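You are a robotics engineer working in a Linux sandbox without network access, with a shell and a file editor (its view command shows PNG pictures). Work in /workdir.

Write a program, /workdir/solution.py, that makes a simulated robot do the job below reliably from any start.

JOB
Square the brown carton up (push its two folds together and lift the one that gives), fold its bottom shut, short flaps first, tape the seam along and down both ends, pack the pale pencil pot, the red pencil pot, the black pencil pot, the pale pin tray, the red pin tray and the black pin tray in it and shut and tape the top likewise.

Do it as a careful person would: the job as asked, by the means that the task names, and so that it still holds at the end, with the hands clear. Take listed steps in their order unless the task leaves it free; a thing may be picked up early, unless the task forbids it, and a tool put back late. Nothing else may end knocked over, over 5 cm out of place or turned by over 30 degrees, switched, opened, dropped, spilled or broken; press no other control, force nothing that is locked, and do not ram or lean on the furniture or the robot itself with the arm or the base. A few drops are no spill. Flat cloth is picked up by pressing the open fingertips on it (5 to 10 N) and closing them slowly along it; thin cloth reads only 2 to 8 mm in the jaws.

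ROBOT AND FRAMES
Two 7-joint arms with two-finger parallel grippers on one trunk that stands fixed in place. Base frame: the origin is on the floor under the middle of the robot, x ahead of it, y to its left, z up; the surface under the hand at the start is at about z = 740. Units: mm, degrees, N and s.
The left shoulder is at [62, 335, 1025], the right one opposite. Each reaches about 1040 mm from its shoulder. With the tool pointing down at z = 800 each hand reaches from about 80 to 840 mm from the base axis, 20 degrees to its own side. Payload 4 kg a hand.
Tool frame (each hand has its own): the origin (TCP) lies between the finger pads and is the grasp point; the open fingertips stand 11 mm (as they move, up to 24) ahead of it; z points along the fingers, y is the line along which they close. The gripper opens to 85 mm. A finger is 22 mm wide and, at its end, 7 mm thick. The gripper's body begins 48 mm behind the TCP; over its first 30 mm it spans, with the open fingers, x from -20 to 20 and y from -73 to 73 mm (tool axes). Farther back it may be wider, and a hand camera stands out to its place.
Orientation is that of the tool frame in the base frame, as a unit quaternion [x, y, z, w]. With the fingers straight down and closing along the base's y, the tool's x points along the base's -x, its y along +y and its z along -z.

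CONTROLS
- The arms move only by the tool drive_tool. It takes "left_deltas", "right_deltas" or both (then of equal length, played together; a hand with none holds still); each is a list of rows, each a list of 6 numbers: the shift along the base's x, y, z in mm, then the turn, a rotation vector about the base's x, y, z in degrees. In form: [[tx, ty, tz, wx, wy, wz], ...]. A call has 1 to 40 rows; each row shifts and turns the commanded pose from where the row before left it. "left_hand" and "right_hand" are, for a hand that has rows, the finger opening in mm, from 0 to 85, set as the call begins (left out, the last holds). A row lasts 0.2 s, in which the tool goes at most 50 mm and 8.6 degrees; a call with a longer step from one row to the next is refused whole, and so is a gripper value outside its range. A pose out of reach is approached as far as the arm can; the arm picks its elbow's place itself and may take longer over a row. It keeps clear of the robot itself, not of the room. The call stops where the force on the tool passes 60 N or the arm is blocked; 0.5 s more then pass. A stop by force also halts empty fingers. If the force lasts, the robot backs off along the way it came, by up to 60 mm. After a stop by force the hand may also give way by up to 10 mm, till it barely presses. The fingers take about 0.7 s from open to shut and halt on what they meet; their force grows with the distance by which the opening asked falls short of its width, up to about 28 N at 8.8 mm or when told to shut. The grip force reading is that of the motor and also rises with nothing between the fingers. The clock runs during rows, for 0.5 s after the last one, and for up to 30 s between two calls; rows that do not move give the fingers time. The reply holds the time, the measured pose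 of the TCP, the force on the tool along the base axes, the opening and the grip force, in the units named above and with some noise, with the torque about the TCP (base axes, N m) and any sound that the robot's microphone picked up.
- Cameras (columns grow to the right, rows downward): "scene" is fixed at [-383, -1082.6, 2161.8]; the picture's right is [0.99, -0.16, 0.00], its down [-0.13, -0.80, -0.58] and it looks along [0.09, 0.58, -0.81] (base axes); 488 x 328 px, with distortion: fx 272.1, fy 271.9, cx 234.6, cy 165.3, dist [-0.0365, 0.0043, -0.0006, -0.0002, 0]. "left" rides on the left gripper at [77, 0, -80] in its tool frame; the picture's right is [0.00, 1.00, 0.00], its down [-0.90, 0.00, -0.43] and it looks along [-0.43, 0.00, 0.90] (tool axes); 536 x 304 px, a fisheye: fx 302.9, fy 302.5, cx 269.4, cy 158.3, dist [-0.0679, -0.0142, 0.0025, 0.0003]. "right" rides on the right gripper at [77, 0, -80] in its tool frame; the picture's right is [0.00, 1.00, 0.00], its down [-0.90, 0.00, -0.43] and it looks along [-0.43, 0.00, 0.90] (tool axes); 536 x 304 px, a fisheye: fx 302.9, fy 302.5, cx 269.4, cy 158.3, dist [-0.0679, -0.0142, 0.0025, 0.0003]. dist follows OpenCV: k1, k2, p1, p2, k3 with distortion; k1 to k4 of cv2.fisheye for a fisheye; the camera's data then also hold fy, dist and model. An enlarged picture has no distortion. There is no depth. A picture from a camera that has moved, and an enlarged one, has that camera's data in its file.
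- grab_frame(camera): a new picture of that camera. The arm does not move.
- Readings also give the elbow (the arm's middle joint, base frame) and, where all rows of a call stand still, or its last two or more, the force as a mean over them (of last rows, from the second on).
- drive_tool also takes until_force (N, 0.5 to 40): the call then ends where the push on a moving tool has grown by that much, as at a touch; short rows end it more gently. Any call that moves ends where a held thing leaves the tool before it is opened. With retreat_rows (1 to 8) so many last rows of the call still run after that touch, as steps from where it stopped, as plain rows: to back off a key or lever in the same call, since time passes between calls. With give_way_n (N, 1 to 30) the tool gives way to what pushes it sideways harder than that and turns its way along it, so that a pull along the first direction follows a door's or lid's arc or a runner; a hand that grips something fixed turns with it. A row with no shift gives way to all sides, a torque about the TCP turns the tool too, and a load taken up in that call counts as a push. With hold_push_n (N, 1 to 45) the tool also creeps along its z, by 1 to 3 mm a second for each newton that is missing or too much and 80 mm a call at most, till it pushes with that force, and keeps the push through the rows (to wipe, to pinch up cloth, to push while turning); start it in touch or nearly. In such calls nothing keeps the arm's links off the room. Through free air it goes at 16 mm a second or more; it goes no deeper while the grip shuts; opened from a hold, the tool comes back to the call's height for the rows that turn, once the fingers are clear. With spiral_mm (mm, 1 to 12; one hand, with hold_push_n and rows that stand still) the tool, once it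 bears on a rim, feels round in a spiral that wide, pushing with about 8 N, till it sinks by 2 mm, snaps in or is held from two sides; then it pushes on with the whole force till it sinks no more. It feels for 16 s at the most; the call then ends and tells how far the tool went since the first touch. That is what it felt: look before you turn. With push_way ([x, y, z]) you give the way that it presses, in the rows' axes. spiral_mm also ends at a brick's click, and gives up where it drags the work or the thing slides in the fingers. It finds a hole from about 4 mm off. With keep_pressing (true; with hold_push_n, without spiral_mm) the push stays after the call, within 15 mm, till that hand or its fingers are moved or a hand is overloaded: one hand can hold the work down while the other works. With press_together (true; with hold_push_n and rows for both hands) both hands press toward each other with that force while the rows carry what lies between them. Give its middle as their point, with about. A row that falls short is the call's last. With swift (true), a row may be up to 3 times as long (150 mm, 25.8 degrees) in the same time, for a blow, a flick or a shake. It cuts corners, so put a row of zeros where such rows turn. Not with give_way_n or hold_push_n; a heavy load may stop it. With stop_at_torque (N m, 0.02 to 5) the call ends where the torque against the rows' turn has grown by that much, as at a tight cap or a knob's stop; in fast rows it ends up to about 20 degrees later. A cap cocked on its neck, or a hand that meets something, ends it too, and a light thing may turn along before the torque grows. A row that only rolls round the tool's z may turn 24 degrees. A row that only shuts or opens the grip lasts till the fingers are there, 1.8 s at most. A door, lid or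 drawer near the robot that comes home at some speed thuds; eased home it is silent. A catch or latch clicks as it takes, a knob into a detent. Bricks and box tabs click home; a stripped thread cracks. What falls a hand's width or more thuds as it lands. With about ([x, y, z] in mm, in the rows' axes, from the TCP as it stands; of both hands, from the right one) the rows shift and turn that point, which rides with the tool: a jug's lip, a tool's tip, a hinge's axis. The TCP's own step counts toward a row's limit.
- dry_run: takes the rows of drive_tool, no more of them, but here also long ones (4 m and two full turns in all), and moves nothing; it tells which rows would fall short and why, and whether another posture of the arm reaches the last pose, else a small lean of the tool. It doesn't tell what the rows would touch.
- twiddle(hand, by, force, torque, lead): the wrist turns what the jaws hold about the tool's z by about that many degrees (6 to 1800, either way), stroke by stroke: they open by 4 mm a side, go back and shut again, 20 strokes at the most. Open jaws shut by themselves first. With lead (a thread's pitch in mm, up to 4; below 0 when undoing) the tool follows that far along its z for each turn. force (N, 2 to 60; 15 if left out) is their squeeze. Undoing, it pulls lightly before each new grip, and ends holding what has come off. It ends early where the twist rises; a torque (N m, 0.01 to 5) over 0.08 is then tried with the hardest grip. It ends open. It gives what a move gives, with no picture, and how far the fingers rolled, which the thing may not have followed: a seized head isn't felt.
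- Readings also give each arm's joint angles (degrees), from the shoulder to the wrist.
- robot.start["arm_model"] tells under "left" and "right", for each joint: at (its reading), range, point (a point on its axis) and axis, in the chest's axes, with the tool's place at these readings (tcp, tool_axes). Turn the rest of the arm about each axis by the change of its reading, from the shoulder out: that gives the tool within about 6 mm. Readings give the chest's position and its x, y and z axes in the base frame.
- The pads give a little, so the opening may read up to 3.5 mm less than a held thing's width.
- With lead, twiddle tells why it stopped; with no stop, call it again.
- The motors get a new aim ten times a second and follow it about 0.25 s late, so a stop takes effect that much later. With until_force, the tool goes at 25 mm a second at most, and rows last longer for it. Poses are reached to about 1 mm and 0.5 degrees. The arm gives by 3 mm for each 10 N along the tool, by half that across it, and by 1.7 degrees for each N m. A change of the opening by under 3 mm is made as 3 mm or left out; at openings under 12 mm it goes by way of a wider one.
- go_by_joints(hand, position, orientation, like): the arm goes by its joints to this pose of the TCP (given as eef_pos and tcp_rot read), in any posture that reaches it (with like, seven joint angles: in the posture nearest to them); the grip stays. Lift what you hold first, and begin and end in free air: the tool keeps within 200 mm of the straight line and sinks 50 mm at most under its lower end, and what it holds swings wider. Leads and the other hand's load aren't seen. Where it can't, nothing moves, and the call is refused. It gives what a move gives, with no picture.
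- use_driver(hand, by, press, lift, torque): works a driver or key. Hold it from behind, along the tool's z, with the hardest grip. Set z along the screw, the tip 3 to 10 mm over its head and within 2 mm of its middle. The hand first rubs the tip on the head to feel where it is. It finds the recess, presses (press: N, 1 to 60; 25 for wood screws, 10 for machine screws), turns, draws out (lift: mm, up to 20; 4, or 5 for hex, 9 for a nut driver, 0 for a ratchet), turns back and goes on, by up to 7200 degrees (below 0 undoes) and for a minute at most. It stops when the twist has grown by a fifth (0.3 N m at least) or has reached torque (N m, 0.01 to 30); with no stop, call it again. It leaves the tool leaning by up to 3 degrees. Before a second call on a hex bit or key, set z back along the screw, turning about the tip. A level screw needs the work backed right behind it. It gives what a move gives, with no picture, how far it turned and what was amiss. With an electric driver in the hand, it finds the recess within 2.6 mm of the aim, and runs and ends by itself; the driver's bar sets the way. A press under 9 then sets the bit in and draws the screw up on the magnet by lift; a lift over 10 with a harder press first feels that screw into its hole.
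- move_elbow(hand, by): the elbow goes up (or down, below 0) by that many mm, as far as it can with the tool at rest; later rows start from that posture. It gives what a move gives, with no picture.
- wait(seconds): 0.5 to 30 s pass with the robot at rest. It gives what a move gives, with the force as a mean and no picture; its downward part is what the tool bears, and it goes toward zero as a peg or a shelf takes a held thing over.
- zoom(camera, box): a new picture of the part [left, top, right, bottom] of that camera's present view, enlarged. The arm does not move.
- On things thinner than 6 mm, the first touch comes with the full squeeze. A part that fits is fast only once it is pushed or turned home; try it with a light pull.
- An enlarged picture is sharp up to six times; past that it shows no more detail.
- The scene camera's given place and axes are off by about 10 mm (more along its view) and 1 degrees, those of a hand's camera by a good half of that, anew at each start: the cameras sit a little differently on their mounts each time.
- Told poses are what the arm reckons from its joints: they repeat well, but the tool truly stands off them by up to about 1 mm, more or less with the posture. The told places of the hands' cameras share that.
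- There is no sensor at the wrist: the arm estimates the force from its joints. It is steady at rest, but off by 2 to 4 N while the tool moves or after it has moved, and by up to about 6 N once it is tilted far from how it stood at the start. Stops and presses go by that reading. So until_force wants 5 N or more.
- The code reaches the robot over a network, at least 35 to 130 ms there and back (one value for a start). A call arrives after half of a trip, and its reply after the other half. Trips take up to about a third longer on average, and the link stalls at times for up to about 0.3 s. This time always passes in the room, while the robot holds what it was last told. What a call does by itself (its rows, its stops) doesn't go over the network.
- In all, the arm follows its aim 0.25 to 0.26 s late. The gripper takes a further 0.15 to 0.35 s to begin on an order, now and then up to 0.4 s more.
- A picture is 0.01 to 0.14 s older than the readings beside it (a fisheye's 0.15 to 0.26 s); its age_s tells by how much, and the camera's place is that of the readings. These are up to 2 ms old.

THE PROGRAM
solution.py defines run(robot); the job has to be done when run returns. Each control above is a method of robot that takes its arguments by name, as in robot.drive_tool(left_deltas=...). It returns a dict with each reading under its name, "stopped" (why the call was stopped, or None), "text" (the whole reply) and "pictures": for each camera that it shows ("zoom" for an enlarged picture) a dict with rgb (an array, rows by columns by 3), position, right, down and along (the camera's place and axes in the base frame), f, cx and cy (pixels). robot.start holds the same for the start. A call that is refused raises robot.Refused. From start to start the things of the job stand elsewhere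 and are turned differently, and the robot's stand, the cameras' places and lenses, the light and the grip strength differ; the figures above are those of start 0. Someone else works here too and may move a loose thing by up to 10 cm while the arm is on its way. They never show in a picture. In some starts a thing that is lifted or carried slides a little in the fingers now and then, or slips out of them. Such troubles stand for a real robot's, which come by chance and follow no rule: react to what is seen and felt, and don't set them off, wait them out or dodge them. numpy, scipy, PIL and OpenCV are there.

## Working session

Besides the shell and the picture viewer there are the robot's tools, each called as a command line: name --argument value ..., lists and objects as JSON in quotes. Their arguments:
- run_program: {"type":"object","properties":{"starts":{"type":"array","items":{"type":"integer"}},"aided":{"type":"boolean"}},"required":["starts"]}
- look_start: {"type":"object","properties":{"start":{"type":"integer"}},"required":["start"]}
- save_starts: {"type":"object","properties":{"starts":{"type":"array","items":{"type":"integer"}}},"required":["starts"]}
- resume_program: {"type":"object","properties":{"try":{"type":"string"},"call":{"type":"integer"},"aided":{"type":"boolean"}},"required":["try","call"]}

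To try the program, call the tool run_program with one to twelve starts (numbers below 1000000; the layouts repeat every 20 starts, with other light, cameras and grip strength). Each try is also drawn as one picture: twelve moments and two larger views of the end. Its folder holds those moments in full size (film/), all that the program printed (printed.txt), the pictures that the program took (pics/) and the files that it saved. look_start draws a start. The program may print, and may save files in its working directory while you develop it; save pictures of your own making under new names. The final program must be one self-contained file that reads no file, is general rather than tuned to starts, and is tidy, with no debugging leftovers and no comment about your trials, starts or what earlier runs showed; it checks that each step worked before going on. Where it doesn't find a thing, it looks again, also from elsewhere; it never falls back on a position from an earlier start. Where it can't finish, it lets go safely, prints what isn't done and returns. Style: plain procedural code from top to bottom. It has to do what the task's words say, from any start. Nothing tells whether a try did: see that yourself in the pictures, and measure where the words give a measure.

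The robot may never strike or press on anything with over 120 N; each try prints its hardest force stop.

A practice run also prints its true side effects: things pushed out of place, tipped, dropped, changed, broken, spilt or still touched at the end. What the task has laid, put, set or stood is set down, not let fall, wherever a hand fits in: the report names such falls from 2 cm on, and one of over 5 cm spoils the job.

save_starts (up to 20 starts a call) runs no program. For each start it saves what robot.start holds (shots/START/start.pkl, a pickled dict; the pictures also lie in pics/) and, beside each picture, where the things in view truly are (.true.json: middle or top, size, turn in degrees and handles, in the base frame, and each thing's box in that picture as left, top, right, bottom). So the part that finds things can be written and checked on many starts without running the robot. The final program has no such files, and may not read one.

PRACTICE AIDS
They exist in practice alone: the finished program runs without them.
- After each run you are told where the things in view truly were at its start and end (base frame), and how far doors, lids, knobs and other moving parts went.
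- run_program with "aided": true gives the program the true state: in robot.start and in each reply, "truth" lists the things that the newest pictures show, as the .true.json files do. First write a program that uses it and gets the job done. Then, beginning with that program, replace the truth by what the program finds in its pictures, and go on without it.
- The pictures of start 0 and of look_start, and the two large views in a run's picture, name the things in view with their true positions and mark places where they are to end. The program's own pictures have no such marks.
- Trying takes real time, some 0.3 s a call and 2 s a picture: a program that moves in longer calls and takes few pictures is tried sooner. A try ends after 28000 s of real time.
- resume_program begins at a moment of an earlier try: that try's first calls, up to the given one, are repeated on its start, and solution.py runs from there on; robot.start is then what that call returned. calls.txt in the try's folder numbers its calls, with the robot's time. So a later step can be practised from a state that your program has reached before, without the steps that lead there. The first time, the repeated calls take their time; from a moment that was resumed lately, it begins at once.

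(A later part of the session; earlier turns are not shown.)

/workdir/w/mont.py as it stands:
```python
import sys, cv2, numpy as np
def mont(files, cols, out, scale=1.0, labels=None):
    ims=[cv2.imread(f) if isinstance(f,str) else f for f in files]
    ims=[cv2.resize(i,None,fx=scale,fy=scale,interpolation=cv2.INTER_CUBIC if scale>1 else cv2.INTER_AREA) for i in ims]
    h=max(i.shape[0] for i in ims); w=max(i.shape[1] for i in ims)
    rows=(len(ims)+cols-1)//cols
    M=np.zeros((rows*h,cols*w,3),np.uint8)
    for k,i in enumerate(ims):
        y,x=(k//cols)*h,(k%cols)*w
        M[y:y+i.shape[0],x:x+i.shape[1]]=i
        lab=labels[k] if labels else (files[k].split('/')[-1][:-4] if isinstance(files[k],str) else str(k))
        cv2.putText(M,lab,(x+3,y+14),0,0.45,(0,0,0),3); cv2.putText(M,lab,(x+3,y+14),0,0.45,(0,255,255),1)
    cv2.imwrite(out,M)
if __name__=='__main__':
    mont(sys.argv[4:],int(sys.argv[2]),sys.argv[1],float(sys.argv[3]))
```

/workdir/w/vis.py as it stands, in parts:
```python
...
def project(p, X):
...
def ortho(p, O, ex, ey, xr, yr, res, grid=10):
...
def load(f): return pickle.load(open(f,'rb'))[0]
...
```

View /workdir/w/m.png

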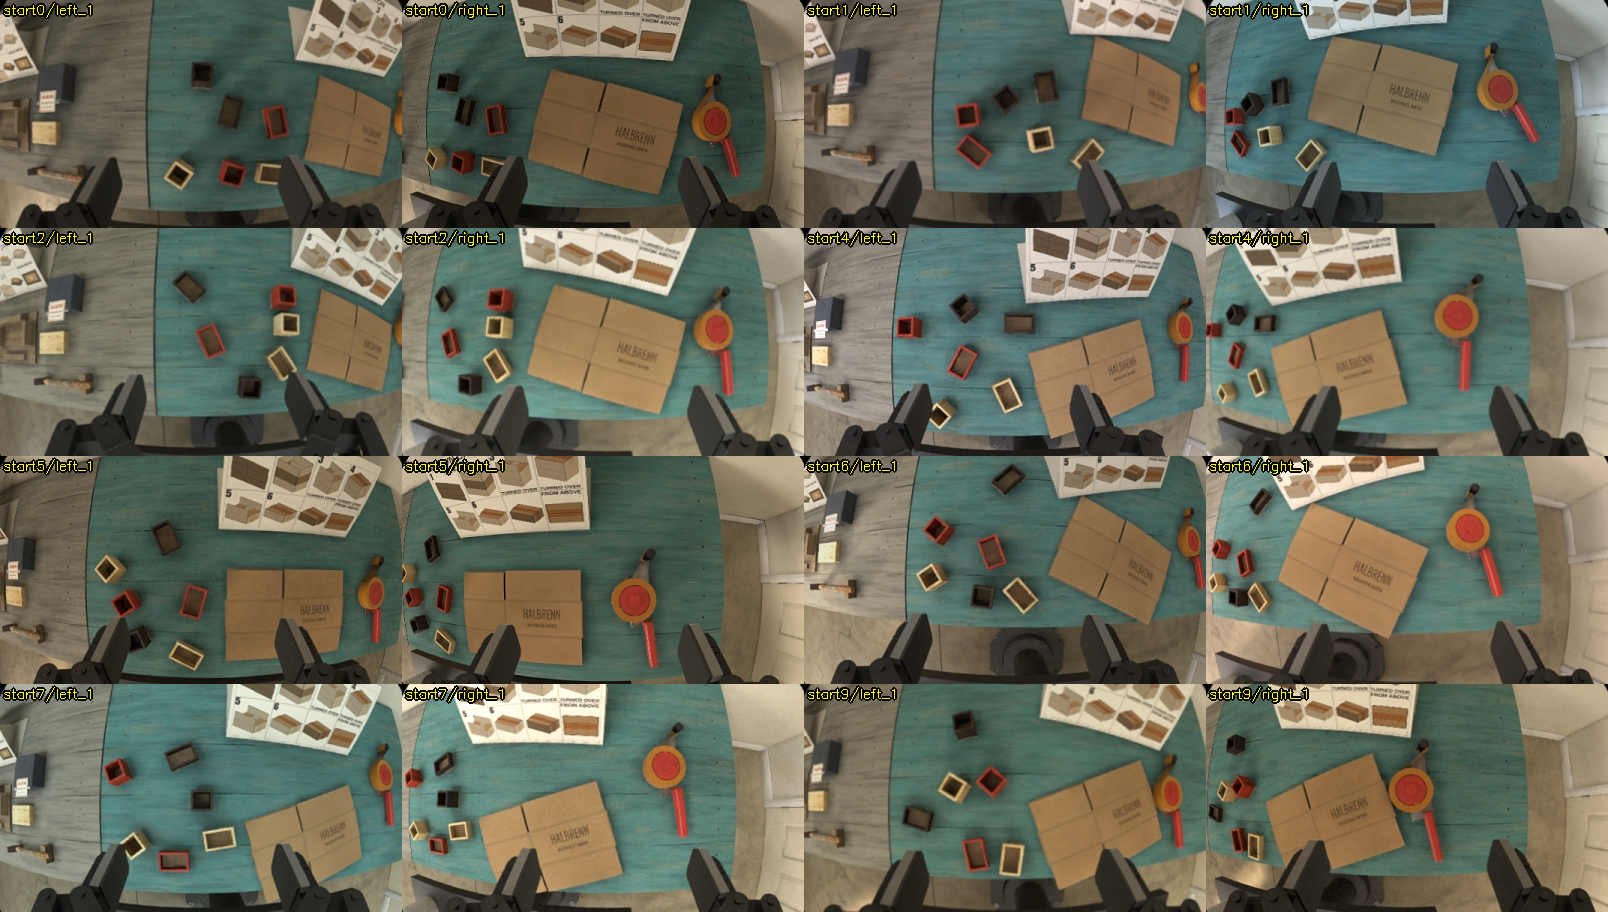

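```bash
cd /workdir; cat > w/c1.py <<'E'
import sys,pickle,numpy as np,cv2
sys.path.insert(0,'w')
from vis import *
np.set_printoptions(precision=2,suppress=True,linewidth=200)
def rot(a): a=np.radians(a); return np.array([[np.cos(a),-np.sin(a),0],[np.sin(a),np.cos(a),0],[0,0,1]])
p,r=pickle.load(open('runs/034_start3/right_1.pkl','rb'))
print(r.keys())
for t in r['truth']:
    if 'flap' not in t['name']: print({k:v for k,v in t.items() if k!='box'})
for k in range(10):
  for h in ('left','right'):
    p,r=pickle.load(open(f'runs/034_start{k}/{h}_3.pkl','rb'))
    im=p['rgb'].astype(float); m=(im[...,1]>1.25*im[...,0])&(im[...,2]>1.15*im[...,0])&(im[...,1]>40)
    print(k,h[0],np.median(im[m],0), 'f %.0f'%p['f'],end=' | ')
  print()
E
python3 w/c1.py
```

```text
dict_keys(['stopped', 'text', 'taken', 'truth'])
{'name': 'pale pencil pot', 'centre': [572.0, 179.0, 775.0], 'size': [52.0, 52.0, 70.0], 'yaw': -32.0, 'tilt': 0, 'foot_top_z': [740.0, 810.0]}
{'name': 'brown carton inside', 'top': [331.0, -155.0, 823.0], 'size': [208.0, 148.0], 'yaw': -90.0}
{'name': 'red pencil pot', 'centre': [383.0, 103.0, 775.0], 'size': [52.0, 52.0, 70.0], 'yaw': -168.0, 'tilt': 0, 'foot_top_z': [740.0, 810.0]}
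{'name': 'black pencil pot', 'centre': [235.0, 185.0, 775.0], 'size': [52.0, 52.0, 70.0], 'yaw': 3.0, 'tilt': 0, 'foot_top_z': [740.0, 810.0]}
{'name': 'pale pin tray', 'centre': [545.0, -47.0, 757.0], 'size': [80.0, 52.0, 34.0], 'yaw': -80.0, 'tilt': 0, 'foot_top_z': [740.0, 774.0]}
{'name': 'red pin tray', 'centre': [345.0, 256.0, 757.0], 'size': [80.0, 52.0, 34.0], 'yaw': 152.0, 'tilt': 0, 'foot_top_z': [740.0, 774.0]}
{'name': 'black pin tray', 'centre': [581.0, 64.0, 757.0], 'size': [80.0, 52.0, 34.0], 'yaw': 144.0, 'tilt': 0, 'foot_top_z': [740.0, 774.0]}
0 l [53. 74. 67.] f 303 | 0 r [59. 82. 73.] f 303 | 
1 l [70. 96. 92.] f 303 | 1 r [ 73. 114. 117.] f 303 | 
2 l [ 71. 103.  95.] f 303 | 2 r [ 80. 113. 103.] f 303 | 
3 l [68. 98. 91.] f 303 | 3 r [ 67. 104. 101.] f 303 | 
4 l [ 77. 108. 107.] f 303 | 4 r [ 79. 112. 105.] f 303 | 
5 l [56. 77. 67.] f 303 | 5 r [ 73. 100.  86.] f 303 | 
6 l [ 73. 102.  94.] f 303 | 6 r [ 98. 133. 123.] f 303 | 
7 l [ 79. 121. 115.] f 303 | 7 r [ 92. 131. 120.] f 303 | 
8 l [61. 88. 84.] f 303 | 8 r [66. 95. 89.] f 303 | 
9 l [ 81. 113.  99.] f 303 | 9 r [ 78. 107.  91.] f 303 | 
```

run_program --starts '[10,13,16,18]' --aided true

```text
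start 10: the program ran to its end; ended at 25 s after 14 calls; force stops 0; side effects: none; picture: runs/035_start10/film.png
truly, at the start (base frame, mm): pale pencil pot middle [387.0, 217.0, 775.0], turned -5.0 degrees; brown carton inside top [384.0, -63.0, 823.0], turned -89.0 degrees; red pencil pot middle [470.0, 246.0, 775.0], turned 85.0 degrees; black pencil pot middle [471.0, 387.0, 775.0], turned 67.0 degrees; pale pin tray middle [631.0, 229.0, 757.0], turned -2.0 degrees; red pin tray middle [367.0, 352.0, 757.0], turned -110.0 degrees; black pin tray middle [411.0, 92.0, 757.0], turned -179.0 degrees; brown carton left bottom flap middle [341.0, -34.0, 748.0], turned to 0.0 degrees (shut 90.0, open 0.0); brown carton left wall middle [425.0, -32.0, 748.0], turned to 2.0 degrees (shut 90.0, open 0.0); brown carton front bottom flap middle [337.0, -64.0, 742.0], turned to 0.0 degrees (shut 90.0, open 0.0); brown carton left top flap middle [510.0, -30.0, 748.0], turned to 0.0 degrees (shut 90.0, open 0.0); brown carton front top flap middle [515.0, -60.0, 742.0], turned to 0.0 degrees (shut 90.0, open 0.0); brown carton back bottom flap middle [340.0, -224.0, 751.0], turned to 0.0 degrees (shut 90.0, open 0.0); brown carton back wall middle [429.0, -222.0, 751.0], turned to 178.0 degrees (shut 90.0, open 0.0); brown carton back top flap middle [518.0, -220.0, 751.0], turned to 0.0 degrees (shut 90.0, open 0.0); leaflet middle [737.0, -88.0, 873.0], turned -94.0 degrees
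truly, at the end (base frame, mm): brown carton middle [426.0, -62.0, 742.0], turned -89.0 degrees; pale pencil pot middle [387.0, 217.0, 775.0], turned -5.0 degrees; brown carton inside top [384.0, -63.0, 823.0], turned -89.0 degrees; red pencil pot middle [470.0, 246.0, 775.0], turned 85.0 degrees; black pencil pot middle [471.0, 387.0, 775.0], turned 67.0 degrees; pale pin tray middle [631.0, 229.0, 757.0], turned -2.0 degrees; red pin tray middle [367.0, 352.0, 757.0], turned -110.0 degrees; black pin tray middle [411.0, 92.0, 757.0], turned -179.0 degrees; brown carton left wall middle [425.0, -32.0, 748.0], turned to 2.0 degrees (shut 90.0, open 0.0); brown carton back wall middle [429.0, -222.0, 751.0], turned to 178.0 degrees (shut 90.0, open 0.0); brown carton back bottom flap middle [340.0, -224.0, 751.0], turned to 0.0 degrees (shut 90.0, open 0.0); brown carton left bottom flap middle [341.0, -34.0, 748.0], turned to 0.0 degrees (shut 90.0, open 0.0); brown carton left top flap middle [510.0, -30.0, 748.0], turned to 0.0 degrees (shut 90.0, open 0.0); brown carton back top flap middle [518.0, -220.0, 751.0], turned to 0.0 degrees (shut 90.0, open 0.0); brown carton front bottom flap middle [337.0, -64.0, 742.0], turned to 0.0 degrees (shut 90.0, open 0.0); red tape gun middle [561.0, -508.0, 769.0], turned 0.0 degrees
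truly, parts that move: brown carton left bottom flap turns from 90 (shut) to 0 (open) degrees: 0 at the start, 0 to 0 on the way, 0 at the end; brown carton left wall turns from 90 (shut) to 0 (open) degrees: 2 at the start, 2 to 2 on the way, 2 at the end; brown carton front bottom flap turns from 90 (shut) to 0 (open) degrees: 0 at the start, 0 to 0 on the way, 0 at the end; brown carton left top flap turns from 90 (shut) to 0 (open) degrees: 0 at the start, 0 to 0 on the way, 0 at the end; brown carton front top flap turns from 90 (shut) to 0 (open) degrees: 0 at the start, 0 to 0 on the way, 0 at the end; brown carton back bottom flap turns from 90 (shut) to 0 (open) degrees: 0 at the start, 0 to 0 on the way, 0 at the end; brown carton back wall turns from 90 (shut) to 0 (open) degrees: 178 at the start, 178 to 178 on the way, 178 at the end; brown carton back top flap turns from 90 (shut) to 0 (open) degrees: 0 at the start, 0 to 0 on the way, 0 at the end
0 [0, 1]  1 [1, 1]  2 [1, 1]  3 [1, 0]

start 13: the program ran to its end; ended at 24 s after 14 calls; force stops 0; side effects: none; picture: runs/035_start13/film.png
truly, at the start (base frame, mm): brown carton middle [369.0, -77.0, 742.0], turned -78.0 degrees; pale pencil pot middle [414.0, 231.0, 775.0], turned 64.0 degrees; brown carton inside top [328.0, -86.0, 823.0], turned -78.0 degrees; red pencil pot middle [601.0, 334.0, 775.0], turned -49.0 degrees; black pencil pot middle [516.0, 229.0, 775.0], turned 90.0 degrees; pale pin tray middle [350.0, 115.0, 757.0], turned -107.0 degrees; red pin tray middle [477.0, 131.0, 757.0], turned -136.0 degrees; black pin tray middle [638.0, 198.0, 757.0], turned -10.0 degrees; brown carton left top flap middle [445.0, -30.0, 748.0], turned to 0.0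 degrees (shut 90.0, open 0.0); brown carton front top flap middle [456.0, -59.0, 742.0], turned to 0.0 degrees (shut 90.0, open 0.0); brown carton back top flap middle [490.0, -215.0, 751.0], turned to 0.0 degrees (shut 90.0, open 0.0); brown carton left wall middle [362.0, -48.0, 748.0], turned to 2.0 degrees (shut 90.0, open 0.0); brown carton back wall middle [403.0, -234.0, 751.0], turned to 178.0 degrees (shut 90.0, open 0.0); brown carton left bottom flap middle [279.0, -66.0, 748.0], turned to 0.0 degrees (shut 90.0, open 0.0); brown carton front bottom flap middle [282.0, -96.0, 742.0], turned to 0.0 degrees (shut 90.0, open 0.0); brown carton back bottom flap middle [316.0, -253.0, 751.0], turned to 0.0 degrees (shut 90.0, open 0.0)
truly, at the end (base frame, mm): pale pencil pot middle [414.0, 231.0, 775.0], turned 64.0 degrees; brown carton inside top [328.0, -86.0, 823.0], turned -78.0 degrees; red pencil pot middle [601.0, 334.0, 775.0], turned -49.0 degrees; black pencil pot middle [516.0, 229.0, 775.0], turned 90.0 degrees; pale pin tray middle [350.0, 115.0, 757.0], turned -107.0 degrees; red pin tray middle [477.0, 131.0, 757.0], turned -136.0 degrees; black pin tray middle [638.0, 198.0, 757.0], turned -10.0 degrees; red tape gun middle [450.0, -389.0, 769.0], turned -8.0 degrees; brown carton back wall middle [403.0, -234.0, 751.0], turned to 178.0 degrees (shut 90.0, open 0.0); brown carton left top flap middle [445.0, -30.0, 748.0], turned to 0.0 degrees (shut 90.0, open 0.0); brown carton back bottom flap middle [316.0, -253.0, 751.0], turned to 0.0 degrees (shut 90.0, open 0.0); brown carton left wall middle [362.0, -48.0, 748.0], turned to 2.0 degrees (shut 90.0, open 0.0); brown carton back top flap middle [490.0, -215.0, 751.0], turned to 0.0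 degrees (shut 90.0, open 0.0); brown carton front top flap middle [456.0, -59.0, 742.0], turned to 0.0 degrees (shut 90.0, open 0.0); brown carton left bottom flap middle [279.0, -66.0, 748.0], turned to 0.0 degrees (shut 90.0, open 0.0)
truly, parts that move: brown carton left top flap turns from 90 (shut) to 0 (open) degrees: 0 at the start, 0 to 0 on the way, 0 at the end; brown carton front top flap turns from 90 (shut) to 0 (open) degrees: 0 at the start, 0 to 0 on the way, 0 at the end; brown carton back top flap turns from 90 (shut) to 0 (open) degrees: 0 at the start, 0 to 0 on the way, 0 at the end; brown carton left wall turns from 90 (shut) to 0 (open) degrees: 2 at the start, 2 to 2 on the way, 2 at the end; brown carton back wall turns from 90 (shut) to 0 (open) degrees: 178 at the start, 178 to 178 on the way, 178 at the end; brown carton left bottom flap turns from 90 (shut) to 0 (open) degrees: 0 at the start, 0 to 0 on the way, 0 at the end; brown carton front bottom flap turns from 90 (shut) to 0 (open) degrees: 0 at the start, 0 to 0 on the way, 0 at the end; brown carton back bottom flap turns from 90 (shut) to 0 (open) degrees: 0 at the start, 0 to 0 on the way, 0 at the end
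0 [0, 1]  1 [0, 0]  2 [1, 1]  3 [1, 1]

start 16: the program ran to its end; ended at 21 s after 14 calls; force stops 0; side effects: none; picture: runs/035_start16/film.png
truly, at the start (base frame, mm): brown carton middle [423.0, -155.0, 742.0], turned -90.0 degrees; pale pencil pot middle [343.0, 135.0, 775.0], turned -144.0 degrees; brown carton inside top [381.0, -155.0, 823.0], turned -90.0 degrees; red pencil pot middle [409.0, 215.0, 775.0], turned 86.0 degrees; black pencil pot middle [516.0, 150.0, 775.0], turned -158.0 degrees; pale pin tray middle [343.0, 35.0, 757.0], turned 85.0 degrees; red pin tray middle [311.0, 266.0, 757.0], turned -67.0 degrees; black pin tray middle [468.0, 61.0, 757.0], turned 26.0 degrees; brown carton left wall middle [423.0, -125.0, 748.0], turned to 2.0 degrees (shut 90.0, open 0.0); brown carton left bottom flap middle [338.0, -125.0, 748.0], turned to 0.0 degrees (shut 90.0, open 0.0); brown carton left top flap middle [508.0, -125.0, 748.0], turned to 0.0 degrees (shut 90.0, open 0.0); brown carton front bottom flap middle [334.0, -155.0, 742.0], turned to 0.0 degrees (shut 90.0, open 0.0); brown carton back wall middle [423.0, -315.0, 751.0], turned to 178.0 degrees (shut 90.0, open 0.0); brown carton front top flap middle [512.0, -155.0, 742.0], turned to 0.0 degrees (shut 90.0, open 0.0); brown carton back bottom flap middle [334.0, -315.0, 751.0], turned to 0.0 degrees (shut 90.0, open 0.0); brown carton back top flap middle [512.0, -315.0, 751.0], turned to 0.0 degrees (shut 90.0, open 0.0)
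truly, at the end (base frame, mm): brown carton middle [423.0, -155.0, 742.0], turned -90.0 degrees; pale pencil pot middle [343.0, 135.0, 775.0], turned -144.0 degrees; brown carton inside top [381.0, -155.0, 823.0], turned -90.0 degrees; red pencil pot middle [409.0, 215.0, 775.0], turned 86.0 degrees; black pencil pot middle [516.0, 150.0, 775.0], turned -158.0 degrees; pale pin tray middle [343.0, 35.0, 757.0], turned 85.0 degrees; red pin tray middle [311.0, 266.0, 757.0], turned -67.0 degrees; black pin tray middle [468.0, 61.0, 757.0], turned 26.0 degrees; brown carton back wall middle [423.0, -315.0, 751.0], turned to 178.0 degrees (shut 90.0, open 0.0); brown carton back bottom flap middle [334.0, -315.0, 751.0], turned to 0.0 degrees (shut 90.0, open 0.0); brown carton back top flap middle [512.0, -315.0, 751.0], turned to 0.0 degrees (shut 90.0, open 0.0); red tape gun middle [442.0, -571.0, 769.0], turned 10.0 degrees; brown carton left wall middle [423.0, -125.0, 748.0], turned to 2.0 degrees (shut 90.0, open 0.0); brown carton front bottom flap middle [334.0, -155.0, 742.0], turned to 0.0 degrees (shut 90.0, open 0.0); brown carton front top flap middle [512.0, -155.0, 742.0], turned to 0.0 degrees (shut 90.0, open 0.0); brown carton left bottom flap middle [338.0, -125.0, 748.0], turned to 0.0 degrees (shut 90.0, open 0.0)
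truly, parts that move: brown carton left wall turns from 90 (shut) to 0 (open) degrees: 2 at the start, 2 to 2 on the way, 2 at the end; brown carton left bottom flap turns from 90 (shut) to 0 (open) degrees: 0 at the start, 0 to 0 on the way, 0 at the end; brown carton left top flap turns from 90 (shut) to 0 (open) degrees: 0 at the start, 0 to 0 on the way, 0 at the end; brown carton front bottom flap turns from 90 (shut) to 0 (open) degrees: 0 at the start, 0 to 0 on the way, 0 at the end; brown carton back wall turns from 90 (shut) to 0 (open) degrees: 178 at the start, 178 to 178 on the way, 178 at the end; brown carton front top flap turns from 90 (shut) to 0 (open) degrees: 0 at the start, 0 to 0 on the way, 0 at the end; brown carton back bottom flap turns from 90 (shut) to 0 (open) degrees: 0 at the start, 0 to 0 on the way, 0 at the end; brown carton back top flap turns from 90 (shut) to 0 (open) degrees: 0 at the start, 0 to 0 on the way, 0 at the end
0 [1, 1]  1 [1, 1]  2 [1, 1]  3 [1, 1]

start 18: the program ran to its end; ended at 30 s after 14 calls; force stops 0; side effects: none; picture: runs/035_start18/film.png
truly, at the start (base frame, mm): brown carton middle [448.0, -280.0, 742.0], turned -71.0 degrees; pale pencil pot middle [447.0, 100.0, 775.0], turned -102.0 degrees; brown carton inside top [408.0, -294.0, 823.0], turned -71.0 degrees; red pencil pot middle [367.0, -94.0, 775.0], turned 169.0 degrees; black pencil pot middle [351.0, 47.0, 775.0], turned 20.0 degrees; pale pin tray middle [590.0, 93.0, 757.0], turned 57.0 degrees; red pin tray middle [460.0, -11.0, 757.0], turned 165.0 degrees; black pin tray middle [627.0, -115.0, 757.0], turned -147.0 degrees; brown carton back wall middle [500.0, -431.0, 751.0], turned to 178.0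 degrees (shut 90.0, open 0.0); brown carton back bottom flap middle [417.0, -460.0, 751.0], turned to 0.0 degrees (shut 90.0, open 0.0); brown carton back top flap middle [584.0, -401.0, 751.0], turned to 0.0 degrees (shut 90.0, open 0.0); brown carton left wall middle [438.0, -251.0, 748.0], turned to 2.0 degrees (shut 90.0, open 0.0); brown carton front bottom flap middle [364.0, -309.0, 742.0], turned to 0.0 degrees (shut 90.0, open 0.0); brown carton front top flap middle [531.0, -250.0, 742.0], turned to 0.0 degrees (shut 90.0, open 0.0); brown carton left bottom flap middle [357.0, -279.0, 748.0], turned to 0.0 degrees (shut 90.0, open 0.0); brown carton left top flap middle [518.0, -223.0, 748.0], turned to 0.0 degrees (shut 90.0, open 0.0)
truly, at the end (base frame, mm): brown carton middle [448.0, -280.0, 742.0], turned -71.0 degrees; pale pencil pot middle [447.0, 100.0, 775.0], turned -102.0 degrees; brown carton inside top [408.0, -294.0, 823.0], turned -71.0 degrees; red pencil pot middle [367.0, -94.0, 775.0], turned 169.0 degrees; black pencil pot middle [351.0, 47.0, 775.0], turned 20.0 degrees; pale pin tray middle [590.0, 93.0, 757.0], turned 57.0 degrees; red pin tray middle [460.0, -11.0, 757.0], turned 165.0 degrees; black pin tray middle [627.0, -115.0, 757.0], turned -147.0 degrees; brown carton back bottom flap middle [417.0, -460.0, 751.0], turned to 0.0 degrees (shut 90.0, open 0.0); brown carton front bottom flap middle [364.0, -309.0, 742.0], turned to 0.0 degrees (shut 90.0, open 0.0); brown carton left bottom flap middle [357.0, -279.0, 748.0], turned to 0.0 degrees (shut 90.0, open 0.0); brown carton back wall middle [500.0, -431.0, 751.0], turned to 178.0 degrees (shut 90.0, open 0.0); brown carton left wall middle [438.0, -251.0, 748.0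], turned to 2.0 degrees (shut 90.0, open 0.0); brown carton back top flap middle [584.0, -401.0, 751.0], turned to 0.0 degrees (shut 90.0, open 0.0); brown carton left top flap middle [518.0, -223.0, 748.0], turned to 0.0 degrees (shut 90.0, open 0.0); brown carton front top flap middle [531.0, -250.0, 742.0], turned to 0.0 degrees (shut 90.0, open 0.0)
truly, parts that move: brown carton back wall turns from 90 (shut) to 0 (open) degrees: 178 at the start, 178 to 178 on the way, 178 at the end; brown carton back bottom flap turns from 90 (shut) to 0 (open) degrees: 0 at the start, 0 to 0 on the way, 0 at the end; brown carton back top flap turns from 90 (shut) to 0 (open) degrees: 0 at the start, 0 to 0 on the way, 0 at the end; brown carton left wall turns from 90 (shut) to 0 (open) degrees: 2 at the start, 2 to 2 on the way, 2 at the end; brown carton front bottom flap turns from 90 (shut) to 0 (open) degrees: 0 at the start, 0 to 0 on the way, 0 at the end; brown carton front top flap turns from 90 (shut) to 0 (open) degrees: 0 at the start, 0 to 0 on the way, 0 at the end; brown carton left bottom flap turns from 90 (shut) to 0 (open) degrees: 0 at the start, 0 to 0 on the way, 0 at the end; brown carton left top flap turns from 90 (shut) to 0 (open) degrees: 0 at the start, 0 to 0 on the way, 0 at the end
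0 [1, 1]  1 [0, 0]  2 [0, 1]  3 [1, 1]
```

```bash
cd /workdir; cat > w/c2.py <<'E'
import sys,pickle,numpy as np,cv2
from scipy.spatial.transform import Rotation as Rot
np.set_printoptions(precision=1,suppress=True,linewidth=200)
CAM_R = np.array([[0,1,0],[-0.9027,0,-0.4302],[-0.4302,0,0.9027]]).T
for k in range(20):
  s=pickle.load(open(f'shots/{k}/start.pkl','rb'))
  for h in ('left','right'):
    p=s['pictures'][h]; R=Rot.from_quat(s[h+'_tcp_rot']).as_matrix()
    C=R.T@np.column_stack([p['right'],p['down'],p['along']])
    print(k,h[0],R.T@(p['position']-s[h+'_eef_pos']), Rot.from_matrix(CAM_R.T@C).as_rotvec(degrees=True), p['f'],p['cx'],p['rgb'].shape[:2],end=' | ')
  print(s['chest position'])
E
python3 w/c2.py
```

```text
0 l [ 77.3   0.8 -79.7] [-0.  0. -0.] 302.9 269.4 (304, 536) | 0 r [ 77.1   0.8 -81.3] [ 0.  0. -0.] 302.9 269.4 (304, 536) | [0.1, -0.0, 1024.9]
1 l [ 76.4   0.  -79.6] [-0.   0.   0.1] 302.9 269.4 (304, 536) | 1 r [ 76.5  -0.3 -81.1] [0.1 0.1 0.1] 302.9 269.4 (304, 536) | [0.0, 0.0, 1024.8]
2 l [ 74.    0.9 -73.3] [-0.  -0.1 -0. ] 302.9 269.4 (304, 536) | 2 r [ 76.8   0.6 -81.1] [ 0.  -0.1  0. ] 302.9 269.4 (304, 536) | [0.0, -0.0, 1024.8]
3 l [ 76.2   0.6 -80.1] [ 0.  -0.   0.1] 302.9 269.4 (304, 536) | 3 r [ 76.6  -0.1 -81.2] [0. 0. 0.] 302.9 269.4 (304, 536) | [-0.1, 0.1, 1024.8]
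4 l [ 75.6   0.4 -76.7] [-0.1  0.1 -0.1] 302.9 269.4 (304, 536) | 4 r [ 76.6   0.3 -80.9] [-0.1  0.  -0.1] 302.9 269.4 (304, 536) | [0.0, 0.0, 1024.9]
5 l [ 76.8  -0.8 -79.9] [-0.1  0.   0. ] 302.9 269.4 (304, 536) | 5 r [ 77.3  -0.2 -80.6] [-0.1 -0.1  0. ] 302.9 269.4 (304, 536) | [-0.0, 0.1, 1024.9]
6 l [ 77.2   1.1 -79.9] [ 0.1 -0.  -0. ] 302.9 269.4 (304, 536) | 6 r [ 76.8   0.5 -81.3] [0.  0.  0.1] 302.9 269.4 (304, 536) | [-0.1, -0.1, 1024.8]
7 l [ 77.   -0.6 -79.9] [-0.  -0.1 -0.1] 302.9 269.4 (304, 536) | 7 r [ 77.5   0.  -81. ] [-0. -0. -0.] 302.9 269.4 (304, 536) | [-0.1, 0.1, 1024.8]
8 l [ 76.4  -0.6 -80. ] [ 0.1 -0.   0. ] 302.9 269.4 (304, 536) | 8 r [ 76.7  -0.6 -81.5] [ 0.1  0.  -0. ] 302.9 269.4 (304, 536) | [0.1, 0.0, 1024.7]
9 l [ 76.6   0.5 -80.1] [-0.  0.  0.] 302.9 269.4 (304, 536) | 9 r [ 76.3   0.3 -80.8] [-0.1  0.1  0.1] 302.9 269.4 (304, 536) | [-0.0, 0.0, 1024.8]
10 l [ 76.4  -0.2 -80. ] [-0.  -0.1 -0. ] 302.9 269.4 (304, 536) | 10 r [ 76.9  -0.4 -80.9] [-0.1 -0.  -0.1] 302.9 269.4 (304, 536) | [0.0, -0.1, 1024.7]
11 l [ 77.6   0.4 -79.9] [-0.1 -0.1 -0. ] 302.9 269.4 (304, 536) | 11 r [ 77.1   0.5 -81.3] [-0.  -0.1  0. ] 302.9 269.4 (304, 536) | [-0.0, 0.1, 1024.9]
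12 l [ 77.2  -0.1 -79.7] [ 0.  -0.1  0. ] 302.9 269.4 (304, 536) | 12 r [ 77.4   0.2 -80.7] [ 0. -0.  0.] 302.9 269.4 (304, 536) | [0.1, 0.1, 1024.8]
13 l [ 76.4   0.3 -80.1] [ 0.   0.1 -0. ] 302.9 269.4 (304, 536) | 13 r [ 76.2   0.1 -81. ] [ 0.1  0.1 -0. ] 302.9 269.4 (304, 536) | [-0.0, -0.0, 1024.7]
14 l [ 76.3  -0.4 -79.6] [-0.   0.1  0. ] 302.9 269.4 (304, 536) | 14 r [ 76.5  -0.3 -80.9] [-0.   0.   0.1] 302.9 269.4 (304, 536) | [-0.1, 0.1, 1024.8]
15 l [ 77.2  -0.6 -79.6] [ 0. -0.  0.] 302.9 269.4 (304, 536) | 15 r [ 77.5  -0.3 -81.1] [ 0. -0. -0.] 302.9 269.4 (304, 536) | [0.0, -0.1, 1024.8]
16 l [ 76.3   0.3 -79.6] [ 0. -0. -0.] 302.9 269.4 (304, 536) | 16 r [ 76.5   0.3 -81. ] [ 0.  0. -0.] 302.9 269.4 (304, 536) | [0.1, -0.0, 1024.7]
17 l [ 77.7  -0.2 -79.7] [-0.  0.  0.] 302.9 269.4 (304, 536) | 17 r [ 77.3   0.  -81.4] [-0.  0. -0.] 302.9 269.4 (304, 536) | [-0.1, -0.2, 1024.9]
18 l [ 77.3   0.5 -79.8] [-0.1  0.1  0. ] 302.9 269.4 (304, 536) | 18 r [ 76.8   0.7 -81.2] [-0.1  0.  -0. ] 302.9 269.4 (304, 536) | [0.1, 0.1, 1024.9]
19 l [ 77.7   0.1 -79.8] [0.1 0.  0. ] 302.9 269.4 (304, 536) | 19 r [ 77.4   0.6 -81.1] [-0. -0.  0.] 302.9 269.4 (304, 536) | [-0.1, 0.1, 1024.8]
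```

```bash
cd /workdir; python3 - <<'E'
import pickle,numpy as np
for k in range(20):
  s=pickle.load(open(f'shots/{k}/start.pkl','rb'))
  print(k,s['left_finger_gap'],s['right_finger_gap'],s['left_eef_pos'],s['left_tcp_rot'],s['right_eef_pos'],s['left_force'])
s=pickle.load(open(f'shots/2/start.pkl','rb')); print(s['text'][:1500]); print(s['arm_model']['left']['tcp'])
E
python3 - <<'E'
import cv2,sys
sys.path.insert(0,'/workdir/w')
from mont import mont
f=[f'/workdir/runs/034_start{k}/left_{i}.png' for k in (2,3,4) for i in (0,1)]
mont([cv2.imread(x) for x in f],2,'/workdir/w/m.png',0.8,[x[18:-4] for x in f])
E
```

```text
0 85.2 85.2 [454.9, 68.7, 1067.0] [-0.001, 1.0, 0.0, 0.0] [419.7, -345.7, 1073.4] [0.0, 0.0, 0.0]
1 85.1 85.1 [425.5, 174.7, 1106.4] [0.0, 1.0, 0.0, 0.0] [479.0, -257.1, 1018.4] [0.0, 0.0, 0.0]
2 85.2 85.2 [451.2, 89.4, 1079.1] [-0.002, 1.0, 0.001, -0.001] [464.0, -282.9, 1081.3] [0.0, 0.0, 0.0]
3 85.1 85.1 [480.9, 253.3, 1024.0] [-0.001, 1.0, 0.0, 0.001] [501.1, -210.5, 1049.2] [0.0, 0.0, 0.0]
4 85.1 85.1 [462.6, 285.9, 1070.4] [0.002, 1.0, 0.001, 0.001] [529.6, -119.6, 1029.0] [0.0, 0.0, 0.0]
5 85.2 85.2 [426.8, 337.3, 1107.5] [-0.001, 1.0, 0.0, 0.001] [372.7, -49.9, 1092.2] [0.0, 0.0, 0.0]
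6 85.2 85.2 [512.9, 337.9, 1064.6] [0.0, 1.0, 0.0, 0.001] [524.0, -143.9, 1015.5] [0.0, 0.0, 0.0]
7 85.1 85.1 [512.6, 391.3, 1030.2] [0.0, 1.0, 0.0, 0.0] [450.5, -93.7, 1106.6] [0.0, 0.0, 0.0]
8 85.0 85.0 [434.9, 151.1, 1092.2] [-0.001, 1.0, 0.0, 0.001] [490.1, -236.8, 1070.0] [0.0, 0.0, 0.0]
9 85.3 85.3 [508.5, 348.3, 1081.8] [0.0, 1.0, 0.0, 0.001] [440.9, -128.7, 1107.1] [0.0, 0.0, 0.0]
10 85.2 85.2 [483.6, 355.6, 1030.6] [0.0, 1.0, 0.001, 0.0] [375.4, -24.6, 1064.4] [0.0, 0.0, 0.0]
11 85.1 85.1 [435.8, 147.9, 1082.1] [-0.001, 1.0, 0.001, 0.0] [467.3, -277.5, 1051.4] [0.0, 0.0, 0.0]
12 85.0 85.0 [501.3, 209.5, 1048.1] [-0.001, 1.0, 0.0, 0.0] [459.1, -292.8, 1091.3] [0.0, 0.0, 0.0]
13 85.2 85.2 [444.7, 378.0, 1109.3] [0.0, 1.0, 0.0, 0.001] [445.1, -113.6, 1039.4] [0.0, 0.0, 0.0]
14 85.3 85.3 [481.5, 250.5, 1075.8] [0.0, 1.0, 0.0, -0.001] [420.0, -186.7, 1086.4] [0.0, 0.0, 0.0]
15 85.3 85.3 [446.3, 110.8, 1055.5] [-0.001, 1.0, 0.0, 0.0] [421.2, -184.9, 1105.4] [0.0, 0.0, 0.0]
16 85.3 85.3 [481.9, 252.2, 1042.4] [-0.001, 1.0, 0.0, 0.0] [418.2, -189.7, 1105.1] [0.0, 0.0, 0.0]
17 85.2 85.2 [434.4, 150.5, 1086.4] [0.0, 1.0, 0.0, 0.0] [430.7, -161.0, 1106.7] [0.0, 0.0, 0.0]
18 85.1 85.1 [527.6, 131.3, 1019.2] [0.001, 1.0, 0.0, 0.001] [485.2, -397.4, 1046.8] [0.0, 0.0, 0.0]
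19 85.1 85.1 [454.6, 67.1, 1067.6] [0.0, 1.0, 0.0, 0.0] [453.3, -299.7, 1068.8] [0.0, 0.0, 0.0]
time: 0.0
left_eef_pos: [451.2, 89.4, 1079.1]
left_tcp_rot: [-0.002, 1.0, 0.001, -0.001]
left_force: [0.0, 0.0, 0.0]
left_wrist_torque: [0.0, 0.0, 0.0]
left_finger_gap: 85.2
left_grasp_force: 0.1
left_joint angles: [18.3, 21.9, -20.2, 74.6, 7.5, 84.9, 141.9]
left_elbow: [208.9, 287.1, 1416.0]
right_eef_pos: [464.0, -282.9, 1081.3]
right_tcp_rot: [0.0, 1.0, 0.001, 0.0]
right_force: [0.0, 0.0, 0.0]
right_wrist_torque: [0.0, 0.0, 0.0]
right_finger_gap: 85.2
right_grasp_force: 0.1
right_joint angles: [-40.4, 31.2, -78.7, 83.3, 30.4, 89.9, 143.4]
right_elbow: [215.2, -475.0, 1388.0]
chest position: [0.0, -0.0, 1024.8]
chest axes: [[1.0, 0.0004, 0.0], [-0.0004, 1.0, 0.0], [0.0, 0.0, 1.0]]
[451.4, 89.6, 54.1]
```

View /workdir/w/m.png

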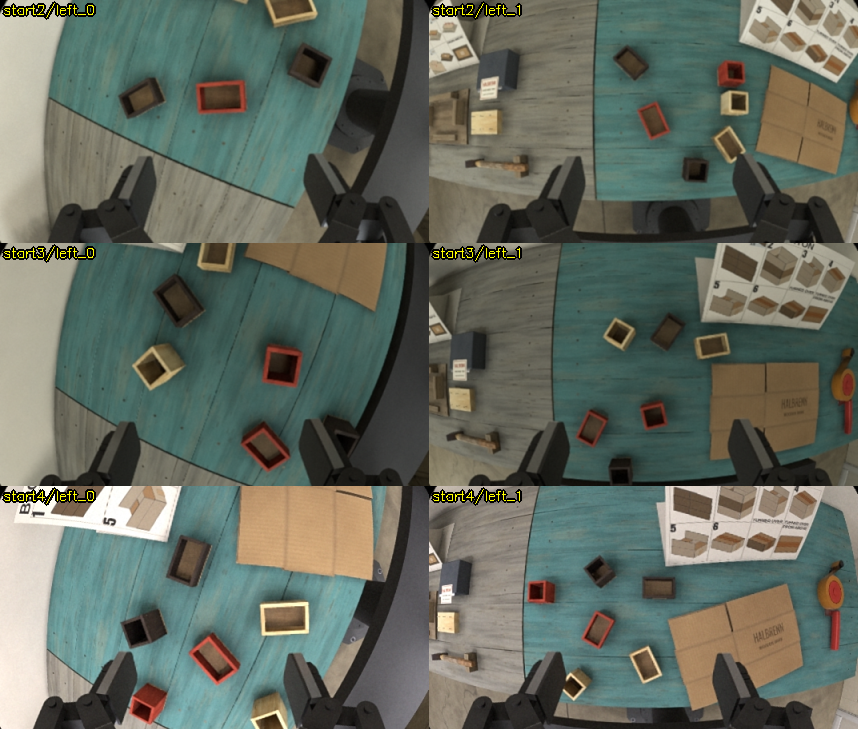

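```bash
cd /workdir; cat > w/c3.py <<'E'
import sys,pickle,numpy as np,cv2
sys.path.insert(0,'w')
from vis import *
from mont import mont
np.set_printoptions(precision=2,suppress=True,linewidth=200)
def rot(a): a=np.radians(a); return np.array([[np.cos(a),-np.sin(a),0],[np.sin(a),np.cos(a),0],[0,0,1]])
def norm(p):
    im=p['rgb'].astype(np.float32); m=(im[...,1]>1.2*im[...,0])&(im[...,2]>1.08*im[...,0])&(im[...,1]>40)
    return (im+2)/(np.median(im[m],0)+2)
def feat(n): return np.stack([np.log(n[...,0]/(n[...,1]+n[...,2])*2), np.log(n[...,1]/n[...,2]), np.log(n.mean(-1))],-1)
ims=[]; st={}
for k in range(10):
  for h,i in (('left',0),('left',2),('right',3)):
    p,r=pickle.load(open(f'runs/034_start{k}/{h}_{i}.pkl','rb'))
    F=feat(norm(p))
    if k in (0,2,4,6) and i!=2:
        ims.append(cv2.applyColorMap(np.clip((F[...,0]+0.2)*200,0,255).astype(np.uint8),cv2.COLORMAP_TURBO))
    for t in r['truth']:
        if 'p' in t['name'] and ('pot' in t['name'] or 'tray' in t['name']):
            b=t['box']; 
            # brightest/most typical object pixels in the box
            x=F[max(0,int(b[1])):int(b[3]),max(0,int(b[0])):int(b[2])].reshape(-1,3)
            if b[3]>190 or len(x)<200: continue
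            x=x[x[:,0]>0.3]
            if len(x)<50: continue
            c=t['name'].split()[0]
            o=x[np.argsort(x[:,0] if c=='red' else x[:,2])]; st.setdefault(c,[]).append(np.median(o[-len(o)//3:],0))
        if t['name']=='brown carton back wall' and h=='right':
            u,v=project(p,np.array(t['centre'])+[70,0,0]).astype(int); st.setdefault('carton',[]).append(np.median(F[v-8:v+8,u-8:u+8].reshape(-1,3),0))
        if t['name']=='red tape gun' and h=='right':
            for nm,o in (('hub',[37.5,8.5,25]),('roll',[37.5,8.5-46,24]),('handle',[-60,-17,10])):
                u,v=project(p,np.array(t['centre'])+rot(t['yaw'])@o).astype(int)
                if 3<u<530 and 3<v<300: st.setdefault(nm,[]).append(np.median(F[v-1:v+2,u-1:u+2].reshape(-1,3),0))
for c,x in st.items(): x=np.array(x); print(c,len(x),np.percentile(x,5,0),np.median(x,0),np.percentile(x,95,0))
mont(ims,2,'w/m.png',0.9,['']*8)
E
python3 w/c3.py
```

```text
Traceback (most recent call last):
  File "/workdir/w/c3.py", line 20, in <module>
    b=t['box'];
      ~^^^^^^^
KeyError: 'box'
```

View /workdir/w/m.png

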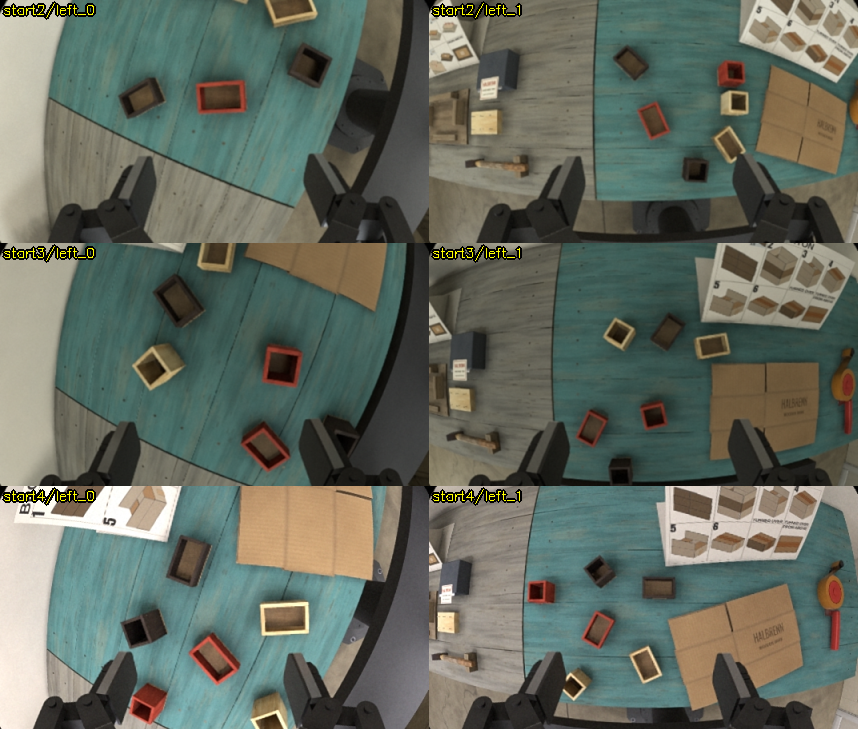

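```bash
cd /workdir; sed -i "s/b=t\['box'\]; /uv=project(p,np.array(t['centre'])); b=np.r_[uv-30,uv+30]/" w/c3.py; sed -i "s/if b\[3\]>190 or len(x)<200/if b[3]>210 or b.min()<0 or b[2]>536/" w/c3.py; python3 w/c3.py
```

```text
red 28 [ 1.27  0.2  -1.26] [ 1.5   0.3  -0.63] [ 1.77  0.47 -0.07]
black 42 [ 0.42  0.06 -0.66] [ 0.57  0.12 -0.48] [0.7  0.28 0.26]
pale 25 [0.47 0.2  0.31] [0.59 0.25 0.58] [0.63 0.29 0.7 ]
carton 10 [0.7  0.29 0.17] [0.72 0.3  0.22] [0.74 0.33 0.28]
hub 7 [ 1.37  0.08 -0.01] [1.43 0.11 0.04] [1.46 0.14 0.1 ]
roll 7 [ 0.38  0.19 -0.08] [1.07 0.72 0.1 ] [1.11 0.81 0.17]
handle 7 [ 0.97  0.04 -0.04] [1.31 0.07 0.07] [1.41 0.12 0.2 ]
```

View /workdir/w/m.png

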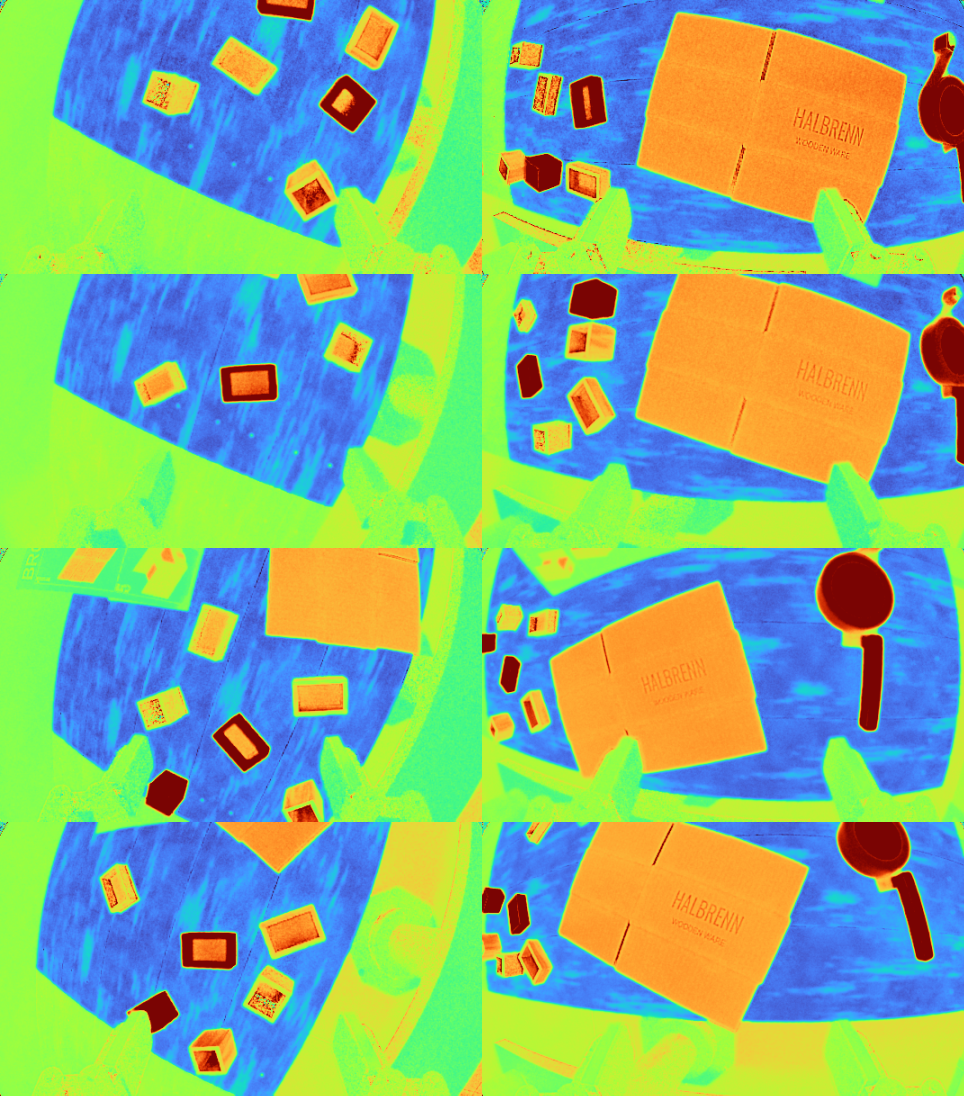

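```bash
cd /workdir; python3 - <<'E'
import sys,pickle,numpy as np,cv2,glob
sys.path.insert(0,'w')
from vis import *
from mont import mont
ims=[]
for k,i in ((3,3),(3,0),(7,1),(5,0)):
    p,r=pickle.load(open(f'runs/034_start{k}/right_{i}.pkl','rb'))
    t=[t for t in r['truth'] if 'gun' in t['name']][0]
    if k==3 and i==3: print(t, [t for t in r['truth'] if 'leaf' in t['name']])
    a=np.radians(t['yaw']); ex=np.array([np.cos(a),np.sin(a),0]); ey=np.array([-ex[1],ex[0],0])
    print((p['position']-t['centre'])@np.array([ex,ey,[0,0,1]]).T)
    ims.append(ortho(p,np.array(t['centre'])+[0,0,20],ex,ey,(-180,180),(-100,100),0.6,20))
mont(ims,2,'w/m.png',1,['']*4)
E
ls runs/024_start3 runs/029_start3 runs/023_start3 | head -80
```

```text
{'name': 'red tape gun', 'centre': [392.0, -571.0, 769.0], 'size': [307.0, 125.0, 58.0], 'yaw': 10.0, 'tilt': 0, 'foot_top_z': [740.0, 798.0], 'handles': [[303.0, -604.0, 769.0]]} [{'name': 'leaflet', 'centre': [707.0, -235.0, 873.0], 'size': [420.0, 193.0, 265.0], 'yaw': -90.0, 'tilt': 0, 'foot_top_z': [740.0, 1005.0]}]
[ 99.8499435 175.8325305 362.6      ]
[ 71.78021583 241.80912021 382.6       ]
runs/023_start3:
calls.txt
film
film.png
pics
printed.txt
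s01_up.pkl
s01_up.png
s02_above.pkl
s02_above.png
s03_held.pkl
s03_held.png
s04_near.pkl
s04_near.png
solution.py

runs/024_start3:
calls.txt
film
film.png
pics
printed.txt
s01_up.pkl
s01_up.png
s02_near.pkl
s02_near.png
solution.py

runs/029_start3:
calls.txt
film
film.png
pics
printed.txt
s01.pkl
s01.png
s02.pkl
s02.png
s03.pkl
s03.png
solution.pyTraceback (most recent call last):
  File "<stdin>", line 8, in <module>
IndexError: list index out of range
```

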